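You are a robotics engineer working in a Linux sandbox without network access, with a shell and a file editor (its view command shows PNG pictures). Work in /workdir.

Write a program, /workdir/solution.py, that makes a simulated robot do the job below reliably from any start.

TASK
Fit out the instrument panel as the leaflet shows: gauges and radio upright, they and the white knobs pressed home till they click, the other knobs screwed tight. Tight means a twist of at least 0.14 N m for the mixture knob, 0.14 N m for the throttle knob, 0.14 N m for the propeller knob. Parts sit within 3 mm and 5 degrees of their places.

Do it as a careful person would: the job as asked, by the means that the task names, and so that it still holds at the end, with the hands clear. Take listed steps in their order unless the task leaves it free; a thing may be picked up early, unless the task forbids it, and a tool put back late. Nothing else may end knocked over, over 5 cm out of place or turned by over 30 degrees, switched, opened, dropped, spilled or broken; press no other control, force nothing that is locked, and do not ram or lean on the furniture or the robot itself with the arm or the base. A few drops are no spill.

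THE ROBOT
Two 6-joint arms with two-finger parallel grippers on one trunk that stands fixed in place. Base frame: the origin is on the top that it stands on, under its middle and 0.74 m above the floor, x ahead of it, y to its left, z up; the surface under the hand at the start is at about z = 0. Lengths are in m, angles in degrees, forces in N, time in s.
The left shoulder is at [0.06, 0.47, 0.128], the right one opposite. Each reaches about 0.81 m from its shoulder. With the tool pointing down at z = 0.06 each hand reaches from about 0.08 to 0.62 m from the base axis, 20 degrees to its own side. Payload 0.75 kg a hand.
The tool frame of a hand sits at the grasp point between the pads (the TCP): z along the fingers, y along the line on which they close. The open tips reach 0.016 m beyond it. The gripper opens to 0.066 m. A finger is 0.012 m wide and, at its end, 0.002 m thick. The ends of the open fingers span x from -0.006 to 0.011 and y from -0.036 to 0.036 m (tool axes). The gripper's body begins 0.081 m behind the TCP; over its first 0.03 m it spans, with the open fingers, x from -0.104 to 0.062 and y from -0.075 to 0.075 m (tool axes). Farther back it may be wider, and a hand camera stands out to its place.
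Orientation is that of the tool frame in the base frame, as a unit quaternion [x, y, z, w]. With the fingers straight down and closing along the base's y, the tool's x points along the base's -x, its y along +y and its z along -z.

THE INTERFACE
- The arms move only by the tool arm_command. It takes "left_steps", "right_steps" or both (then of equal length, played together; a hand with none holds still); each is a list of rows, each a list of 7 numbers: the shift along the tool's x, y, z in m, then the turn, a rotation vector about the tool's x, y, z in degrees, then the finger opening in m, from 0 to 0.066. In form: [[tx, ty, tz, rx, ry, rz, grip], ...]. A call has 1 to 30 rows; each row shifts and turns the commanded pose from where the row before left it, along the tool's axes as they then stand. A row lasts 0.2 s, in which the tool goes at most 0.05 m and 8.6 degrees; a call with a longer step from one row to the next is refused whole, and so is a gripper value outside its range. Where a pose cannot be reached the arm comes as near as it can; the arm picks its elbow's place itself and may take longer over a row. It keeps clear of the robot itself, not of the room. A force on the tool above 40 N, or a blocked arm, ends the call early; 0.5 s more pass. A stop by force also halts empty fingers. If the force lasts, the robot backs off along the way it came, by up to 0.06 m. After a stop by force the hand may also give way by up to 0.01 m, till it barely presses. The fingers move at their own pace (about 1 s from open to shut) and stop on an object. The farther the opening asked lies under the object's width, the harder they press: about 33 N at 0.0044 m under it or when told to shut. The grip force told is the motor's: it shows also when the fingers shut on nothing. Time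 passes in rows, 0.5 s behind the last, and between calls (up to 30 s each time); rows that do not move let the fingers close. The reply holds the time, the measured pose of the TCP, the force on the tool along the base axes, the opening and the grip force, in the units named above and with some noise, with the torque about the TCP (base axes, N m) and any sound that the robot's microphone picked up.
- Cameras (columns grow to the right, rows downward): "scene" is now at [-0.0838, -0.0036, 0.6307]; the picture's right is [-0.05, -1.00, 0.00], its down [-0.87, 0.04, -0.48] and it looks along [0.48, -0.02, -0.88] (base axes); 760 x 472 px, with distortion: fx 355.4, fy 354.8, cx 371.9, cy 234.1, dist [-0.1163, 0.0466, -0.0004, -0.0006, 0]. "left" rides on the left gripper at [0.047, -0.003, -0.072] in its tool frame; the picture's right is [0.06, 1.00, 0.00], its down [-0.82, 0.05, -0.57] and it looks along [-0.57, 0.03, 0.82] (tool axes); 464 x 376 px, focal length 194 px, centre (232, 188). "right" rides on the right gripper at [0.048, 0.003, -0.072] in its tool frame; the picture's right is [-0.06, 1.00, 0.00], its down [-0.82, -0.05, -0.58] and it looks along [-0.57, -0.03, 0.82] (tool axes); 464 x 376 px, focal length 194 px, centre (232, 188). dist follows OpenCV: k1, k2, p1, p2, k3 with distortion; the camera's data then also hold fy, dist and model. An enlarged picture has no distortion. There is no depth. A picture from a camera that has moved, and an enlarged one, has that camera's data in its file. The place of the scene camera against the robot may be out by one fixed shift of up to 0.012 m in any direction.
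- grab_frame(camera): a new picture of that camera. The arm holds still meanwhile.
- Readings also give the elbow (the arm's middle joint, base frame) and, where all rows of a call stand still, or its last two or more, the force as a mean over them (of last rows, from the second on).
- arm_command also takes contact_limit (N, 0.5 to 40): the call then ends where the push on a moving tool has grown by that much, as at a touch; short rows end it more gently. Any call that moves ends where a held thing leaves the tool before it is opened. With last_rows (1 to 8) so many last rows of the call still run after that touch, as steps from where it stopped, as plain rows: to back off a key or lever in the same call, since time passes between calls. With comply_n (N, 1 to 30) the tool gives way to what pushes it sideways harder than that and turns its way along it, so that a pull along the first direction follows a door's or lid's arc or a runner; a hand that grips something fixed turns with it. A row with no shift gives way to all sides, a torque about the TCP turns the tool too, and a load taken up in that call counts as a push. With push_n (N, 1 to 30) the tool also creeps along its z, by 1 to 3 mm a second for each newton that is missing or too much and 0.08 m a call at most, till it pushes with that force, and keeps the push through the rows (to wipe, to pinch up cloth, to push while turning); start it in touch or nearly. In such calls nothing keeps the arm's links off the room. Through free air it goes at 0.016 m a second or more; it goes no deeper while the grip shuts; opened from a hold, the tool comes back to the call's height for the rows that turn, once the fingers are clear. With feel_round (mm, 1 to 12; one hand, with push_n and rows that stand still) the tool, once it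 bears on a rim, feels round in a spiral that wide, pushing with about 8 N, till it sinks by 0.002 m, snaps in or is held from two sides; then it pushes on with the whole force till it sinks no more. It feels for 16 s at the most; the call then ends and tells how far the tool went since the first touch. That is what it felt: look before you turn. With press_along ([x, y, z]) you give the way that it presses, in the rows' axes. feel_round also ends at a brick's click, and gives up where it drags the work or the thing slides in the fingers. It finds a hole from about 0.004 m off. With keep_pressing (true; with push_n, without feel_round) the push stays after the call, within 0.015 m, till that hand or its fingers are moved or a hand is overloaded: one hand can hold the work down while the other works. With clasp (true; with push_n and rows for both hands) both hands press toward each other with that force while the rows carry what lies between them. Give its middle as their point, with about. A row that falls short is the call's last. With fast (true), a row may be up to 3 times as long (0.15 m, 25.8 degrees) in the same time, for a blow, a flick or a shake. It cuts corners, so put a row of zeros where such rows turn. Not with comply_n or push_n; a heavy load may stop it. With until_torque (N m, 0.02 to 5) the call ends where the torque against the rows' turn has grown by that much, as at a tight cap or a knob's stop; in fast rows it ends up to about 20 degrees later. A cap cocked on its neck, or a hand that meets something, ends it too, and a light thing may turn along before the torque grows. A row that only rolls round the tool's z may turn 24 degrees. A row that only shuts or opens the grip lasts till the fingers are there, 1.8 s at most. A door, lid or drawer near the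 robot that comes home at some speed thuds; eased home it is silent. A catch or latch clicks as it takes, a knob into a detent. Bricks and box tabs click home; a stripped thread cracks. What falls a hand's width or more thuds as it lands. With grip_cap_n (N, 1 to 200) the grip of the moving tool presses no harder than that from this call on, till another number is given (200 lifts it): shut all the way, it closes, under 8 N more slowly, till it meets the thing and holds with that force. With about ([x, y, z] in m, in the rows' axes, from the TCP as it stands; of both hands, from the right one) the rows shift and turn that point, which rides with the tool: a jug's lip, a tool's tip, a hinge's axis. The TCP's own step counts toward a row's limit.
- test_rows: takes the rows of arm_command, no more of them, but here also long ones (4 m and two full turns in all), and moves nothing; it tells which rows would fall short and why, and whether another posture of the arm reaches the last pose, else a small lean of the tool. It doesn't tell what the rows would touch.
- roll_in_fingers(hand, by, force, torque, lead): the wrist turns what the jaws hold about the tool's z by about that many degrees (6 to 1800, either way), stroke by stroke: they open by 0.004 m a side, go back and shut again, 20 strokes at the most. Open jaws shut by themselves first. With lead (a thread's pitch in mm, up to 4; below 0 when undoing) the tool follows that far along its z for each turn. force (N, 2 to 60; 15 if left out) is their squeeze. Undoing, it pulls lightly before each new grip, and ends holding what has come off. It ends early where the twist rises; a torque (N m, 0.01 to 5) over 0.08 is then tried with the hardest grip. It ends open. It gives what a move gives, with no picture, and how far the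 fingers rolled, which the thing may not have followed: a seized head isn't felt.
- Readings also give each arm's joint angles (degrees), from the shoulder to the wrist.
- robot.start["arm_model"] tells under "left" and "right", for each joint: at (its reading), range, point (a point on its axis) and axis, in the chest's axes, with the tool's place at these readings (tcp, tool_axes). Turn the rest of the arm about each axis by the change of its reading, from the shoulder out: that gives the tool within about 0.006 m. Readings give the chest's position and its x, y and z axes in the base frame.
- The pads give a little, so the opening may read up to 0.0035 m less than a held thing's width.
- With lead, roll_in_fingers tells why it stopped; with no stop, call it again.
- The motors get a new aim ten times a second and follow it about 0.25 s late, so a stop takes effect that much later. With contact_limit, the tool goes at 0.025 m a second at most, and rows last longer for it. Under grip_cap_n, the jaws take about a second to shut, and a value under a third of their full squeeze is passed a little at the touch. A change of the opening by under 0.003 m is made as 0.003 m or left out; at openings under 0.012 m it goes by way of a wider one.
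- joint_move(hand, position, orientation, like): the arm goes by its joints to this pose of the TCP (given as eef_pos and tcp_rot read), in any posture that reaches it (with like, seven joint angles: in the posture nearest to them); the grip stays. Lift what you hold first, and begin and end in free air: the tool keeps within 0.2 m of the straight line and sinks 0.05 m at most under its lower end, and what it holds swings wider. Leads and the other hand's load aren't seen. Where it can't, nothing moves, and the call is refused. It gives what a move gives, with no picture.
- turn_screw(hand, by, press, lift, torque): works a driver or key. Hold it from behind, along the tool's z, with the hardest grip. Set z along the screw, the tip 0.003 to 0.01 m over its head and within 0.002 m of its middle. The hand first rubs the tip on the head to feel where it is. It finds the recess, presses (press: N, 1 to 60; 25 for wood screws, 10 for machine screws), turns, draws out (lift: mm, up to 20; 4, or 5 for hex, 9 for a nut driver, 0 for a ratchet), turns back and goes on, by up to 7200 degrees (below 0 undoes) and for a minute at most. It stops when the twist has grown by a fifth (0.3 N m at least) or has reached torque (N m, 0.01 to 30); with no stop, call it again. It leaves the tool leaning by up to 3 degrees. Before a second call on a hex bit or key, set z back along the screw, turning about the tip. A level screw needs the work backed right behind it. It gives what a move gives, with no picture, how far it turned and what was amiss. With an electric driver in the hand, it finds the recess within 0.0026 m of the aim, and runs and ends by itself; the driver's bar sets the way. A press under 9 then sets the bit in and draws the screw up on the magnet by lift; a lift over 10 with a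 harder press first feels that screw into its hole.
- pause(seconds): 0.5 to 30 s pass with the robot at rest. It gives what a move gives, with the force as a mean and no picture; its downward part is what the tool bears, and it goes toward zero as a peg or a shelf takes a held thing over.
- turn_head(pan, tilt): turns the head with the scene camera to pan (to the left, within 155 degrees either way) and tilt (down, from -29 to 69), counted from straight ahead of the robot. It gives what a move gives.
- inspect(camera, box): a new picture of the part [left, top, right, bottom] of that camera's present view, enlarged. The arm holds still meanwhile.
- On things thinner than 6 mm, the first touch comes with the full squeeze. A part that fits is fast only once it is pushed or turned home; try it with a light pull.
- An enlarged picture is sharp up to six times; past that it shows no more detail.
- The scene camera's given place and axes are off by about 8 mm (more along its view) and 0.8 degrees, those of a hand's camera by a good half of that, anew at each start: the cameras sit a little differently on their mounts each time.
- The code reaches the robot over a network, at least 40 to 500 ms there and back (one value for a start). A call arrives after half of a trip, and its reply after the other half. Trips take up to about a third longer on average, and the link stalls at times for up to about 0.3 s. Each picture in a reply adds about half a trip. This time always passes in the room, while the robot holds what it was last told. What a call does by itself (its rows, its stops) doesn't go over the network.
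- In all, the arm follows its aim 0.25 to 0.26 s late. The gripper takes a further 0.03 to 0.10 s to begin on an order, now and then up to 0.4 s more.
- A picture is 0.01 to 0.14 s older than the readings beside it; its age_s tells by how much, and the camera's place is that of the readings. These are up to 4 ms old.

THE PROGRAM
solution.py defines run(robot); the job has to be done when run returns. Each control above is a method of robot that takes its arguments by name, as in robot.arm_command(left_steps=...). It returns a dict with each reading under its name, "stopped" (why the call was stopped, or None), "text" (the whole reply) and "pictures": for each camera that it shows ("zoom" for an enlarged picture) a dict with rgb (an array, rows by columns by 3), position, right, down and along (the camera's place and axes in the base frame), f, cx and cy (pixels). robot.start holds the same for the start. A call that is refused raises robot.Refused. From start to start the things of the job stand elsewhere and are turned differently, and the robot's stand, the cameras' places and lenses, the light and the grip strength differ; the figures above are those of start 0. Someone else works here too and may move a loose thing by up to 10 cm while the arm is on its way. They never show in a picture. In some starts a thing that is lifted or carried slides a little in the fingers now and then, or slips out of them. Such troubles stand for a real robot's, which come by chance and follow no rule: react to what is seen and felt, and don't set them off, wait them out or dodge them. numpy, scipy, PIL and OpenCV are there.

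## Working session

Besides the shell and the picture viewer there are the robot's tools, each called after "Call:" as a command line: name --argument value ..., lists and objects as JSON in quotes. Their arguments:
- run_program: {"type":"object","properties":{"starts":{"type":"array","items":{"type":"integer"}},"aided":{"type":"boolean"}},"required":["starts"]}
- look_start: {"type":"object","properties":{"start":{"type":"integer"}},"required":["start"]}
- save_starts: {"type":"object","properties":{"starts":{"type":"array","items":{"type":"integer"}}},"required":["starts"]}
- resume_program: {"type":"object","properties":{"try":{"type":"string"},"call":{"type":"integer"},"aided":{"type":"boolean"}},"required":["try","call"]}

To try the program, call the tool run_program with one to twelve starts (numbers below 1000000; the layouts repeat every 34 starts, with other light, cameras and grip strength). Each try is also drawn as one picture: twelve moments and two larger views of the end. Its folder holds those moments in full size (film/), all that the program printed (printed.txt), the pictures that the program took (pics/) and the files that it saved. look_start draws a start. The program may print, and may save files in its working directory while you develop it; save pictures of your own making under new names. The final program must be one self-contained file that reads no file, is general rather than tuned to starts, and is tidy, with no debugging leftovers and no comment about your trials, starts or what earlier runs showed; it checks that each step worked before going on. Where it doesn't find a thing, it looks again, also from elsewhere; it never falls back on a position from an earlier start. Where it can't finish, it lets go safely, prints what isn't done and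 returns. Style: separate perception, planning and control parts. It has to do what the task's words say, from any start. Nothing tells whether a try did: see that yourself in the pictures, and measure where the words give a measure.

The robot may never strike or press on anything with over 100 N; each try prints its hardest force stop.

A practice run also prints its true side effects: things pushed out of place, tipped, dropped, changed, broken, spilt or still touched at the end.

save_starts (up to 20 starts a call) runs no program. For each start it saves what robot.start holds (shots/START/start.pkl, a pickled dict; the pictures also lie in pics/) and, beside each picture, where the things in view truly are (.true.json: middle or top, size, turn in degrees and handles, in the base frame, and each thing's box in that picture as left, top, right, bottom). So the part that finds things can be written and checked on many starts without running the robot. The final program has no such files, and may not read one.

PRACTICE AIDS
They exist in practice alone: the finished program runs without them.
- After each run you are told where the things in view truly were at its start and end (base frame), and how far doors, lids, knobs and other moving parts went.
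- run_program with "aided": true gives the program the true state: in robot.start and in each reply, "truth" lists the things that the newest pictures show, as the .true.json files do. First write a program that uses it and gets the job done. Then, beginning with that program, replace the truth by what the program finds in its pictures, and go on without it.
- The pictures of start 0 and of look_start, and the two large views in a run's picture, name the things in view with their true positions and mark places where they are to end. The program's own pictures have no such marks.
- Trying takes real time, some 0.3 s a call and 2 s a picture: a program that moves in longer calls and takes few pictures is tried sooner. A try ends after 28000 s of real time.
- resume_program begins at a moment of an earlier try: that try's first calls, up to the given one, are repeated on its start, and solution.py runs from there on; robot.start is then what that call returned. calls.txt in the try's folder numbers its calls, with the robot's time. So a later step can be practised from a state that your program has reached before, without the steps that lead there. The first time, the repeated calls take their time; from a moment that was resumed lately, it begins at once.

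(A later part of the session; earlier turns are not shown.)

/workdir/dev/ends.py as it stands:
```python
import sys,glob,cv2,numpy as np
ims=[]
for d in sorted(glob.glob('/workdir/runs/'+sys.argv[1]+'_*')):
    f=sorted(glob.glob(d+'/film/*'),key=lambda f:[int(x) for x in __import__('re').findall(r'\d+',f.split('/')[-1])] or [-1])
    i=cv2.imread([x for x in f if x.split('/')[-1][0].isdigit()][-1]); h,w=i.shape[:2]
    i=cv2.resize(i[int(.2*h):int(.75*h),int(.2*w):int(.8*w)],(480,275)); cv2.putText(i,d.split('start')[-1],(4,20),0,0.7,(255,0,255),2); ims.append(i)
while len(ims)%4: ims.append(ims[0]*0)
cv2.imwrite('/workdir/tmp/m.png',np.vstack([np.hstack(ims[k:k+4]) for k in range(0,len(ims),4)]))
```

Call:
run_program --starts '[159,160,161,162,164,165,166,168,169,170,171,172]'

```text
start 159: the program ran to its end; ended at 966 s after 720 calls; force stops 2, the hardest at 40 N; side effects: none; picture: runs/044_start159/film.png
truly, at the start (base frame, m): airspeed gauge middle [0.297, 0.383, 0.017], turned 96.0 degrees; horizon gauge middle [0.118, 0.229, 0.023], turned 107.0 degrees; altitude gauge middle [0.225, 0.435, 0.02], turned 0.0 degrees; turn gauge middle [0.426, 0.42, 0.018], turned -179.0 degrees; heading gauge middle [0.021, 0.311, 0.021], turned -117.0 degrees; climb gauge middle [0.477, 0.099, 0.015], turned -160.0 degrees; radio module middle [0.455, -0.108, 0.016], turned 62.0 degrees; radio knob middle [0.108, -0.119, 0.007], turned -4.0 degrees; radio knob middle [0.316, -0.163, 0.007], turned 1.0 degrees; mixture knob middle [0.421, -0.395, 0.01], turned -55.0 degrees; throttle knob middle [0.23, -0.3, 0.01], turned 60.0 degrees; propeller knob middle [0.312, -0.233, 0.01], turned -136.0 degrees; leaflet middle [0.627,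 0.069, 0.133], turned -90.0 degrees
truly, at the end (base frame, m): airspeed gauge middle [0.366, 0.168, 0.047], turned -90.0 degrees; horizon gauge middle [0.366, 0.092, 0.041], turned -90.0 degrees; altitude gauge middle [0.366, 0.016, 0.044], turned -90.0 degrees; turn gauge middle [0.288, 0.168, 0.045], turned -90.0 degrees; heading gauge middle [0.288, 0.092, 0.042], turned -90.0 degrees; climb gauge middle [0.288, 0.016, 0.048], turned -90.0 degrees; radio module middle [0.212, 0.092, 0.049], turned -90.0 degrees; radio knob middle [0.212, 0.052, 0.07], turned 167.0 degrees; radio knob middle [0.212, 0.132, 0.07], turned 154.0 degrees; mixture knob middle [0.224, -0.072, 0.084], turned 91.0 degrees; throttle knob middle [0.364, -0.072, 0.084], turned 156.0 degrees; propeller knob middle [0.294, -0.072, 0.084], turned -31.0 degrees
Fitted the airspeed gauge
Fitted the horizon gauge
Fitted the altitude gauge
Fitted the turn gauge
Fitted the heading gauge
Fitted the climb gauge
Fitted the radio
Trouble: the volume knob is not where the hand expects it
Fitted the volume knob
Fitted the tuning knob
Fitted the mixture knob
Fitted the propeller knob
Fitted the throttle knob

start 160: the program ran to its end; ended at 1008 s after 626 calls; force stops 1, the hardest at 40 N; side effects: none; picture: runs/044_start160/film.png
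truly, at the start (base frame, m): airspeed gauge middle [0.325, 0.44, 0.017], turned -94.0 degrees; horizon gauge middle [0.459, 0.22, 0.023], turned -168.0 degrees; altitude gauge middle [0.504, 0.468, 0.02], turned -106.0 degrees; turn gauge middle [0.534, 0.317, 0.018], turned -107.0 degrees; heading gauge middle [0.332, 0.317, 0.021], turned 9.0 degrees; climb gauge middle [0.057, 0.171, 0.015], turned 95.0 degrees; radio module middle [0.236, -0.279, 0.016], turned -24.0 degrees; radio knob middle [0.268, -0.199, 0.007], turned 146.0 degrees; radio knob middle [0.073, -0.172, 0.007], turned 156.0 degrees; mixture knob middle [0.316, -0.198, 0.01], turned -9.0 degrees; throttle knob middle [0.097, -0.127, 0.01], turned 10.0 degrees; propeller knob middle [0.308, -0.421, 0.01], turned -32.0 degrees; leaflet middle [0.609, -0.026, 0.133], turned -91.0 degrees
truly, at the end (base frame, m): airspeed gauge middle [0.366, 0.168, 0.047], turned -90.0 degrees; horizon gauge middle [0.366, 0.092, 0.041], turned -90.0 degrees; altitude gauge middle [0.366, 0.016, 0.044], turned -90.0 degrees; turn gauge middle [0.288, 0.168, 0.045], turned -90.0 degrees; heading gauge middle [0.288, 0.092, 0.042], turned -90.0 degrees; climb gauge middle [0.288, 0.016, 0.048], turned -90.0 degrees; radio module middle [0.212, 0.092, 0.049], turned -90.0 degrees; radio knob middle [0.212, 0.132, 0.07], turned 162.0 degrees; radio knob middle [0.212, 0.052, 0.07], turned 54.0 degrees; mixture knob middle [0.224, -0.072, 0.084], turned 101.0 degrees; throttle knob middle [0.364, -0.072, 0.084], turned 68.0 degrees; propeller knob middle [0.294, -0.072, 0.084], turned 105.0 degrees
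Fitted the airspeed gauge
Fitted the horizon gauge
Fitted the altitude gauge
Fitted the turn gauge
Fitted the heading gauge
Fitted the climb gauge
Fitted the radio
Fitted the volume knob
Fitted the tuning knob
Fitted the mixture knob
Fitted the propeller knob
Fitted the throttle knob

start 161: the program ran to its end; ended at 1199 s after 673 calls; force stops 1, the hardest at 44 N; side effects: none; picture: runs/044_start161/film.png
truly, at the start (base frame, m): airspeed gauge middle [0.465, -0.082, 0.017], turned 1.0 degrees; horizon gauge middle [0.114, 0.147, 0.023], turned 39.0 degrees; altitude gauge middle [0.413, 0.378, 0.02], turned 139.0 degrees; turn gauge middle [0.228, 0.345, 0.018], turned 91.0 degrees; heading gauge middle [0.048, 0.263, 0.021], turned -62.0 degrees; climb gauge middle [0.244, 0.194, 0.015], turned -23.0 degrees; radio module middle [0.199, -0.319, 0.016], turned 34.0 degrees; radio knob middle [0.419, -0.271, 0.007], turned -67.0 degrees; radio knob middle [0.085, -0.306, 0.007], turned -108.0 degrees; mixture knob middle [0.337, -0.277, 0.01], turned -116.0 degrees; throttle knob middle [0.262, -0.498, 0.01], turned -12.0 degrees; propeller knob middle [0.098, -0.042, 0.01], turned 72.0 degrees; leaflet middle [0.639, 0.042, 0.133], turned -92.0 degrees
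truly, at the end (base frame, m): airspeed gauge middle [0.366, 0.068, 0.047], turned -90.0 degrees; horizon gauge middle [0.366, -0.008, 0.041], turned -90.0 degrees; altitude gauge middle [0.366, -0.084, 0.044], turned -90.0 degrees; turn gauge middle [0.288, 0.068, 0.045], turned -91.0 degrees; heading gauge middle [0.288, -0.008, 0.042], turned -90.0 degrees; climb gauge middle [0.288, -0.084, 0.048], turned -90.0 degrees; radio module middle [0.212, -0.008, 0.049], turned -90.0 degrees; radio knob middle [0.212, -0.048, 0.07], turned 4.0 degrees; radio knob middle [0.212, 0.032, 0.07], turned 3.0 degrees; mixture knob middle [0.224, -0.172, 0.084], turned -117.0 degrees; throttle knob middle [0.364, -0.172, 0.084], turned 136.0 degrees; propeller knob middle [0.294, -0.172, 0.084], turned -141.0 degrees
Trouble: the airspeed gauge is not where the hand expects it
Fitted the airspeed gauge
Fitted the horizon gauge
Fitted the altitude gauge
Fitted the turn gauge
Fitted the heading gauge
Fitted the climb gauge
Fitted the radio
Fitted the volume knob
Fitted the tuning knob
Trouble: the fingers do not hold the mixture knob
Fitted the mixture knob
Fitted the propeller knob
Fitted the throttle knob

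start 162: the program ran to its end; ended at 1101 s after 675 calls; force stops 6, the hardest at 40 N; side effects: none; picture: runs/044_start162/film.png
truly, at the start (base frame, m): airspeed gauge middle [0.148, 0.195, 0.017], turned -28.0 degrees; horizon gauge middle [0.57, 0.268, 0.023], turned -22.0 degrees; altitude gauge middle [0.422, 0.175, 0.02], turned -178.0 degrees; turn gauge middle [0.266, 0.214, 0.018], turned 143.0 degrees; heading gauge middle [0.111, 0.295, 0.021], turned -36.0 degrees; climb gauge middle [0.262, 0.329, 0.015], turned -55.0 degrees; radio module middle [0.33, -0.49, 0.016], turned 50.0 degrees; radio knob middle [0.341, -0.277, 0.007], turned 27.0 degrees; radio knob middle [0.462, -0.028, 0.007], turned 28.0 degrees; mixture knob middle [0.48, -0.293, 0.01], turned 120.0 degrees; throttle knob middle [0.553, -0.313, 0.01], turned -105.0 degrees; propeller knob middle [0.126, -0.276, 0.01], turned -28.0 degrees; leaflet middle [0.641, -0.052, 0.133], turned -93.0 degrees
truly, at the end (base frame, m): airspeed gauge middle [0.366, 0.068, 0.047], turned -90.0 degrees; horizon gauge middle [0.366, -0.008, 0.041], turned -90.0 degrees; altitude gauge middle [0.366, -0.084, 0.044], turned -90.0 degrees; turn gauge middle [0.288, 0.068, 0.045], turned -90.0 degrees; heading gauge middle [0.288, -0.008, 0.042], turned -90.0 degrees; climb gauge middle [0.288, -0.084, 0.048], turned -90.0 degrees; radio module middle [0.212, -0.008, 0.049], turned -90.0 degrees; radio knob middle [0.212, 0.032, 0.07], turned -87.0 degrees; radio knob middle [0.212, -0.048, 0.07], turned 18.0 degrees; mixture knob middle [0.224, -0.172, 0.084], turned -143.0 degrees; throttle knob middle [0.364, -0.172, 0.084], turned 131.0 degrees; propeller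 knob middle [0.294, -0.172, 0.084], turned 36.0 degrees
Fitted the airspeed gauge
Fitted the horizon gauge
Fitted the altitude gauge
Trouble: the turn gauge is not where the hand expects it
Fitted the turn gauge
Fitted the heading gauge
Fitted the climb gauge
Fitted the radio
Fitted the volume knob
Fitted the tuning knob
Fitted the mixture knob
Fitted the propeller knob
Fitted the throttle knob

start 164: the program ran to its end; ended at 908 s after 648 calls; force stops 2, the hardest at 40 N; side effects: none; picture: runs/044_start164/film.png
truly, at the start (base frame, m): airspeed gauge middle [0.353, 0.502, 0.017], turned 40.0 degrees; horizon gauge middle [0.263, 0.299, 0.023], turned -82.0 degrees; altitude gauge middle [0.312, 0.39, 0.02], turned -129.0 degrees; turn gauge middle [0.459, 0.271, 0.018], turned 106.0 degrees; heading gauge middle [0.084, 0.131, 0.021], turned -176.0 degrees; climb gauge middle [0.445, 0.498, 0.015], turned -162.0 degrees; radio module middle [0.404, -0.218, 0.016], turned -6.0 degrees; radio knob middle [0.234, -0.26, 0.007], turned 93.0 degrees; radio knob middle [0.471, -0.047, 0.007], turned -165.0 degrees; mixture knob middle [0.169, -0.172, 0.01], turned -135.0 degrees; throttle knob middle [0.187, -0.263, 0.01], turned -118.0 degrees; propeller knob middle [0.269, -0.306, 0.01], turned -46.0 degrees; leaflet middle [0.637, 0.007, 0.133], turned -83.0 degrees; magnifying glass middle [0.69, 0.58, 0.009], turned -78.0 degrees
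truly, at the end (base frame, m): airspeed gauge middle [0.366, 0.168, 0.047], turned -90.0 degrees; horizon gauge middle [0.366, 0.092, 0.041], turned -90.0 degrees; altitude gauge middle [0.366, 0.016, 0.044], turned -90.0 degrees; turn gauge middle [0.288, 0.168, 0.045], turned -90.0 degrees; heading gauge middle [0.288, 0.092, 0.042], turned -90.0 degrees; climb gauge middle [0.288, 0.016, 0.048], turned -90.0 degrees; radio module middle [0.212, 0.092, 0.049], turned -90.0 degrees; radio knob middle [0.212, 0.132, 0.07], turned -97.0 degrees; radio knob middle [0.212, 0.052, 0.07], turned -50.0 degrees; mixture knob middle [0.224, -0.072, 0.084], turned -60.0 degrees; throttle knob middle [0.364, -0.072, 0.084], turned -40.0 degrees; propeller knob middle [0.294, -0.072, 0.084], turned 65.0 degrees
Fitted the airspeed gauge
Fitted the horizon gauge
Fitted the altitude gauge
Fitted the turn gauge
Fitted the heading gauge
Fitted the climb gauge
Fitted the radio
Fitted the volume knob
Fitted the tuning knob
Fitted the mixture knob
Fitted the propeller knob
Fitted the throttle knob

start 165: the program ran to its end; ended at 1005 s after 626 calls; force stops 3, the hardest at 42 N; side effects: none; picture: runs/044_start165/film.png
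truly, at the start (base frame, m): airspeed gauge middle [0.16, 0.2, 0.017], turned -30.0 degrees; horizon gauge middle [0.332, 0.239, 0.023], turned 111.0 degrees; altitude gauge middle [0.121, 0.306, 0.02], turned -128.0 degrees; turn gauge middle [0.389, 0.394, 0.018], turned -49.0 degrees; heading gauge middle [0.276, 0.329, 0.021], turned -161.0 degrees; climb gauge middle [0.432, 0.117, 0.015], turned 174.0 degrees; radio module middle [0.325, -0.327, 0.016], turned 104.0 degrees; radio knob middle [0.009, -0.177, 0.007], turned 7.0 degrees; radio knob middle [0.24, -0.299, 0.007], turned -26.0 degrees; mixture knob middle [0.403, -0.219, 0.01], turned 180.0 degrees; throttle knob middle [0.091, -0.325, 0.01], turned -170.0 degrees; propeller knob middle [0.188, -0.335, 0.01], turned 21.0 degrees; leaflet middle [0.58, -0.075, 0.133], turned -89.0 degrees
truly, at the end (base frame, m): airspeed gauge middle [0.316, 0.118, 0.047], turned -91.0 degrees; horizon gauge middle [0.316, 0.042, 0.041], turned -90.0 degrees; altitude gauge middle [0.316, -0.034, 0.044], turned -90.0 degrees; turn gauge middle [0.238, 0.118, 0.045], turned -90.0 degrees; heading gauge middle [0.238, 0.042, 0.042], turned -90.0 degrees; climb gauge middle [0.238, -0.034, 0.048], turned -90.0 degrees; radio module middle [0.162, 0.042, 0.049], turned -90.0 degrees; radio knob middle [0.162, 0.082, 0.07], turned 95.0 degrees; radio knob middle [0.162, 0.002, 0.07], turned 97.0 degrees; mixture knob middle [0.174, -0.122, 0.084], turned -58.0 degrees; throttle knob middle [0.314, -0.122, 0.084], turned -169.0 degrees; propeller knob middle [0.244, -0.122, 0.084], turned 122.0 degrees
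Fitted the airspeed gauge
Fitted the horizon gauge
Trouble: the altitude gauge is not where the hand expects it
Fitted the altitude gauge
Fitted the turn gauge
Fitted the heading gauge
Fitted the climb gauge
Fitted the radio
Fitted the volume knob
Fitted the tuning knob
Fitted the mixture knob
Fitted the propeller knob
Fitted the throttle knob

start 166: the program ran to its end; ended at 1133 s after 735 calls; force stops 3, the hardest at 40 N; side effects: none; picture: runs/044_start166/film.png
truly, at the start (base frame, m): airspeed gauge middle [0.439, 0.191, 0.017], turned 80.0 degrees; horizon gauge middle [0.237, 0.438, 0.023], turned -148.0 degrees; altitude gauge middle [0.346, 0.215, 0.02], turned 24.0 degrees; turn gauge middle [0.067, 0.24, 0.018], turned 98.0 degrees; heading gauge middle [0.185, 0.2, 0.021], turned 149.0 degrees; climb gauge middle [0.466, 0.091, 0.015], turned -170.0 degrees; radio module middle [0.32, -0.358, 0.016], turned -63.0 degrees; radio knob middle [0.056, -0.089, 0.007], turned -150.0 degrees; radio knob middle [0.461, -0.115, 0.007], turned -92.0 degrees; mixture knob middle [0.191, -0.383, 0.01], turned -138.0 degrees; throttle knob middle [0.494, -0.397, 0.01], turned -125.0 degrees; propeller knob middle [0.196, -0.263, 0.01], turned 83.0 degrees; leaflet middle [0.636, 0.076, 0.133], turned -92.0 degrees
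truly, at the end (base frame, m): airspeed gauge middle [0.366, 0.068, 0.047], turned -90.0 degrees; horizon gauge middle [0.366, -0.008, 0.041], turned -90.0 degrees; altitude gauge middle [0.366, -0.084, 0.044], turned -90.0 degrees; turn gauge middle [0.288, 0.068, 0.045], turned -90.0 degrees; heading gauge middle [0.288, -0.008, 0.042], turned -90.0 degrees; climb gauge middle [0.288, -0.084, 0.048], turned -90.0 degrees; radio module middle [0.212, -0.008, 0.049], turned -90.0 degrees; radio knob middle [0.212, 0.032, 0.07], turned -77.0 degrees; radio knob middle [0.212, -0.048, 0.07], turned -125.0 degrees; mixture knob middle [0.224, -0.172, 0.084], turned -66.0 degrees; throttle knob middle [0.364, -0.172, 0.084], turned -10.0 degrees; propeller knob middle [0.294, -0.172, 0.084], turned -42.0 degrees
Trouble: the airspeed gauge is not where the hand expects it
Fitted the airspeed gauge
Fitted the horizon gauge
Fitted the altitude gauge
Fitted the turn gauge
Fitted the heading gauge
Fitted the climb gauge
Trouble: the radio is not where the hand expects it
Trouble: the radio lies otherwise than it seemed
Fitted the radio
Fitted the volume knob
Fitted the tuning knob
Fitted the mixture knob
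Fitted the propeller knob
Fitted the throttle knob

start 168: the program ran to its end; ended at 816 s after 599 calls; force stops 2, the hardest at 40 N; side effects: none; picture: runs/044_start168/film.png
truly, at the start (base frame, m): airspeed gauge middle [0.258, 0.247, 0.017], turned -102.0 degrees; horizon gauge middle [0.145, 0.245, 0.023], turned -139.0 degrees; altitude gauge middle [0.378, 0.284, 0.02], turned -46.0 degrees; turn gauge middle [0.447, 0.187, 0.018], turned -71.0 degrees; heading gauge middle [0.194, 0.375, 0.021], turned 81.0 degrees; climb gauge middle [0.1, 0.112, 0.015], turned 46.0 degrees; radio module middle [0.298, -0.421, 0.016], turned 88.0 degrees; radio knob middle [0.242, -0.272, 0.007], turned -48.0 degrees; radio knob middle [0.396, -0.266, 0.007], turned -5.0 degrees; mixture knob middle [0.462, -0.342, 0.01], turned -41.0 degrees; throttle knob middle [0.173, -0.329, 0.01], turned -141.0 degrees; propeller knob middle [0.462, -0.283, 0.01], turned -94.0 degrees; leaflet middle [0.634, 0.047, 0.133], turned -94.0 degrees
truly, at the end (base frame, m): airspeed gauge middle [0.366, 0.068, 0.047], turned -90.0 degrees; horizon gauge middle [0.366, -0.008, 0.041], turned -90.0 degrees; altitude gauge middle [0.366, -0.084, 0.044], turned -90.0 degrees; turn gauge middle [0.288, 0.068, 0.045], turned -90.0 degrees; heading gauge middle [0.288, -0.008, 0.042], turned -90.0 degrees; climb gauge middle [0.288, -0.084, 0.048], turned -90.0 degrees; radio module middle [0.212, -0.008, 0.049], turned -90.0 degrees; radio knob middle [0.212, 0.032, 0.07], turned -143.0 degrees; radio knob middle [0.212, -0.048, 0.07], turned -116.0 degrees; mixture knob middle [0.224, -0.172, 0.084], turned 91.0 degrees; throttle knob middle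 [0.364, -0.172, 0.084], turned -49.0 degrees; propeller knob middle [0.294, -0.172, 0.084], turned 30.0 degrees
Fitted the airspeed gauge
Fitted the horizon gauge
Fitted the altitude gauge
Fitted the turn gauge
Fitted the heading gauge
Fitted the climb gauge
Fitted the radio
Fitted the volume knob
Fitted the tuning knob
Fitted the mixture knob
Fitted the propeller knob
Fitted the throttle knob

start 169: the program ran to its end; ended at 791 s after 612 calls; force stops 0; side effects: none; picture: runs/044_start169/film.png
truly, at the start (base frame, m): airspeed gauge middle [0.335, 0.456, 0.017], turned -93.0 degrees; horizon gauge middle [0.065, 0.192, 0.023], turned 129.0 degrees; altitude gauge middle [0.575, 0.379, 0.02], turned -54.0 degrees; turn gauge middle [0.419, 0.267, 0.018], turned -140.0 degrees; heading gauge middle [0.225, 0.489, 0.021], turned 146.0 degrees; climb gauge middle [0.275, 0.303, 0.015], turned -158.0 degrees; radio module middle [0.195, -0.244, 0.016], turned -108.0 degrees; radio knob middle [0.309, -0.307, 0.007], turned 53.0 degrees; radio knob middle [0.464, -0.04, 0.007], turned -49.0 degrees; mixture knob middle [0.394, -0.172, 0.01], turned 64.0 degrees; throttle knob middle [0.368, -0.299, 0.01], turned 126.0 degrees; propeller knob middle [0.326, -0.167, 0.01], turned -127.0 degrees; leaflet middle [0.634, -0.006, 0.133], turned -87.0 degrees
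truly, at the end (base frame, m): airspeed gauge middle [0.366, 0.168, 0.047], turned -90.0 degrees; horizon gauge middle [0.366, 0.092, 0.041], turned -90.0 degrees; altitude gauge middle [0.366, 0.016, 0.044], turned -90.0 degrees; turn gauge middle [0.288, 0.168, 0.045], turned -90.0 degrees; heading gauge middle [0.288, 0.092, 0.042], turned -90.0 degrees; climb gauge middle [0.288, 0.016, 0.048], turned -90.0 degrees; radio module middle [0.212, 0.092, 0.049], turned -90.0 degrees; radio knob middle [0.212, 0.132, 0.07], turned 26.0 degrees; radio knob middle [0.212, 0.052, 0.07], turned -172.0 degrees; mixture knob middle [0.224, -0.072, 0.084], turned 120.0 degrees; throttle knob middle [0.364, -0.072, 0.084], turned -119.0 degrees; propeller knob middle [0.294, -0.072, 0.084], turned -66.0 degrees
Fitted the airspeed gauge
Fitted the horizon gauge
Fitted the altitude gauge
Fitted the turn gauge
Fitted the heading gauge
Fitted the climb gauge
Fitted the radio
Fitted the volume knob
Fitted the tuning knob
Fitted the mixture knob
Fitted the propeller knob
Fitted the throttle knob

start 170: the program ran to its end; ended at 1066 s after 691 calls; force stops 1, the hardest at 40 N; side effects: none; picture: runs/044_start170/film.png
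truly, at the start (base frame, m): airspeed gauge middle [0.383, 0.33, 0.017], turned 105.0 degrees; horizon gauge middle [0.166, 0.201, 0.023], turned 134.0 degrees; altitude gauge middle [0.496, 0.338, 0.02], turned -138.0 degrees; turn gauge middle [0.454, -0.014, 0.018], turned 75.0 degrees; heading gauge middle [0.114, 0.301, 0.021], turned 45.0 degrees; climb gauge middle [0.399, 0.232, 0.015], turned 34.0 degrees; radio module middle [0.331, -0.331, 0.016], turned 145.0 degrees; radio knob middle [0.108, -0.123, 0.007], turned -165.0 degrees; radio knob middle [0.439, -0.18, 0.007], turned -163.0 degrees; mixture knob middle [0.083, 0.027, 0.01], turned 112.0 degrees; throttle knob middle [0.272, -0.465, 0.01], turned 157.0 degrees; propeller knob middle [0.183, -0.279, 0.01], turned -37.0 degrees; leaflet middle [0.625, -0.008, 0.133], turned -83.0 degrees
truly, at the end (base frame, m): airspeed gauge middle [0.366, 0.068, 0.047], turned -90.0 degrees; horizon gauge middle [0.366, -0.008, 0.041], turned -90.0 degrees; altitude gauge middle [0.366, -0.084, 0.044], turned -90.0 degrees; turn gauge middle [0.288, 0.068, 0.045], turned -90.0 degrees; heading gauge middle [0.288, -0.008, 0.042], turned -90.0 degrees; climb gauge middle [0.288, -0.084, 0.048], turned -90.0 degrees; radio module middle [0.212, -0.008, 0.049], turned -90.0 degrees; radio knob middle [0.212, 0.032, 0.07], turned -21.0 degrees; radio knob middle [0.212, -0.048, 0.07], turned -126.0 degrees; mixture knob middle [0.224, -0.172, 0.084], turned -97.0 degrees; throttle knob middle [0.364, -0.172, 0.084], turned -72.0 degrees; propeller knob middle [0.294, -0.172, 0.084], turned -160.0 degrees
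Fitted the airspeed gauge
Fitted the horizon gauge
Fitted the altitude gauge
Fitted the turn gauge
Fitted the heading gauge
Fitted the climb gauge
Fitted the radio
Fitted the volume knob
Trouble: the tuning knob is not where the hand expects it
Fitted the tuning knob
Fitted the mixture knob
Fitted the propeller knob
Fitted the throttle knob

start 171: the program ran to its end; ended at 1037 s after 745 calls; force stops 4, the hardest at 44 N; side effects: none; picture: runs/044_start171/film.png
truly, at the start (base frame, m): airspeed gauge middle [0.215, 0.129, 0.017], turned -74.0 degrees; horizon gauge middle [0.374, 0.128, 0.023], turned 128.0 degrees; altitude gauge middle [0.212, 0.302, 0.02], turned -24.0 degrees; turn gauge middle [0.103, -0.135, 0.018], turned -65.0 degrees; heading gauge middle [0.114, 0.256, 0.021], turned -24.0 degrees; climb gauge middle [0.257, 0.217, 0.015], turned 107.0 degrees; radio module middle [0.357, -0.518, 0.016], turned 108.0 degrees; radio knob middle [0.478, -0.267, 0.007], turned 164.0 degrees; mixture knob middle [0.395, -0.423, 0.01], turned 152.0 degrees; throttle knob middle [0.281, -0.578, 0.01], turned 162.0 degrees; propeller knob middle [0.154, -0.362, 0.01], turned -18.0 degrees; magnifying glass middle [0.69, 0.38, 0.009], turned -78.0 degrees; leaflet middle [0.626, -0.233, 0.133], turned -95.0 degrees
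truly, at the end (base frame, m): airspeed gauge middle [0.366, -0.032, 0.047], turned -90.0 degrees; horizon gauge middle [0.366, -0.108, 0.041], turned -90.0 degrees; altitude gauge middle [0.366, -0.184, 0.044], turned -90.0 degrees; turn gauge middle [0.288, -0.032, 0.045], turned -90.0 degrees; heading gauge middle [0.288, -0.108, 0.042], turned -90.0 degrees; climb gauge middle [0.288, -0.184, 0.048], turned -91.0 degrees; radio module middle [0.212, -0.108, 0.049], turned -90.0 degrees; radio knob middle [0.212, -0.148, 0.07], turned -133.0 degrees; radio knob middle [0.212, -0.068, 0.07], turned 177.0 degrees; mixture knob middle [0.224, -0.272, 0.084], turned -76.0 degrees; throttle knob middle [0.364, -0.272, 0.084], turned -53.0 degrees; propeller knob middle [0.294, -0.272, 0.084], turned 22.0 degrees
Trouble: the airspeed gauge is not where the hand expects it
Fitted the airspeed gauge
Fitted the horizon gauge
Fitted the altitude gauge
Fitted the turn gauge
Fitted the heading gauge
Fitted the climb gauge
Fitted the radio
Fitted the volume knob
Fitted the tuning knob
Fitted the mixture knob
Fitted the propeller knob
Fitted the throttle knob

start 172: the program ran to its end; ended at 1015 s after 769 calls; force stops 2, the hardest at 40 N; side effects: none; picture: runs/044_start172/film.png
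truly, at the start (base frame, m): airspeed gauge middle [0.203, 0.38, 0.017], turned -46.0 degrees; horizon gauge middle [0.42, 0.429, 0.023], turned -6.0 degrees; altitude gauge middle [0.536, 0.513, 0.02], turned -166.0 degrees; turn gauge middle [0.459, 0.338, 0.018], turned 41.0 degrees; heading gauge middle [0.307, 0.412, 0.021], turned -78.0 degrees; climb gauge middle [0.217, 0.555, 0.015], turned -171.0 degrees; radio module middle [0.339, -0.24, 0.016], turned 3.0 degrees; radio knob middle [0.487, -0.22, 0.007], turned 161.0 degrees; radio knob middle [0.534, -0.082, 0.007], turned 39.0 degrees; mixture knob middle [0.486, -0.094, 0.01], turned 7.0 degrees; throttle knob middle [0.469, 0.006, 0.01], turned -106.0 degrees; propeller knob middle [0.08, -0.077, 0.01], turned 4.0 degrees; leaflet middle [0.64, 0.184, 0.133], turned -98.0 degrees
truly, at the end (base frame, m): airspeed gauge middle [0.366, 0.268, 0.047], turned -90.0 degrees; horizon gauge middle [0.366, 0.192, 0.041], turned -90.0 degrees; altitude gauge middle [0.366, 0.116, 0.044], turned -90.0 degrees; turn gauge middle [0.288, 0.268, 0.045], turned -90.0 degrees; heading gauge middle [0.288, 0.192, 0.042], turned -90.0 degrees; climb gauge middle [0.288, 0.116, 0.048], turned -90.0 degrees; radio module middle [0.212, 0.192, 0.049], turned -90.0 degrees; radio knob middle [0.212, 0.232, 0.07], turned -180.0 degrees; radio knob middle [0.212, 0.152, 0.07], turned 112.0 degrees; mixture knob middle [0.224, 0.028, 0.084], turned 94.0 degrees; throttle knob middle [0.364, 0.028, 0.084], turned -36.0 degrees; propeller knob middle [0.294, 0.028, 0.084], turned 88.0 degrees
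Fitted the airspeed gauge
Fitted the horizon gauge
Fitted the altitude gauge
Fitted the turn gauge
Fitted the heading gauge
Fitted the climb gauge
Trouble: the left arm was stopped on its way
Fitted the radio
Fitted the volume knob
Fitted the tuning knob
Fitted the mixture knob
Fitted the propeller knob
Fitted the throttle knob
```

```bash
cd /workdir/dev
python3 ends.py 044
```

```text
(no output)
```

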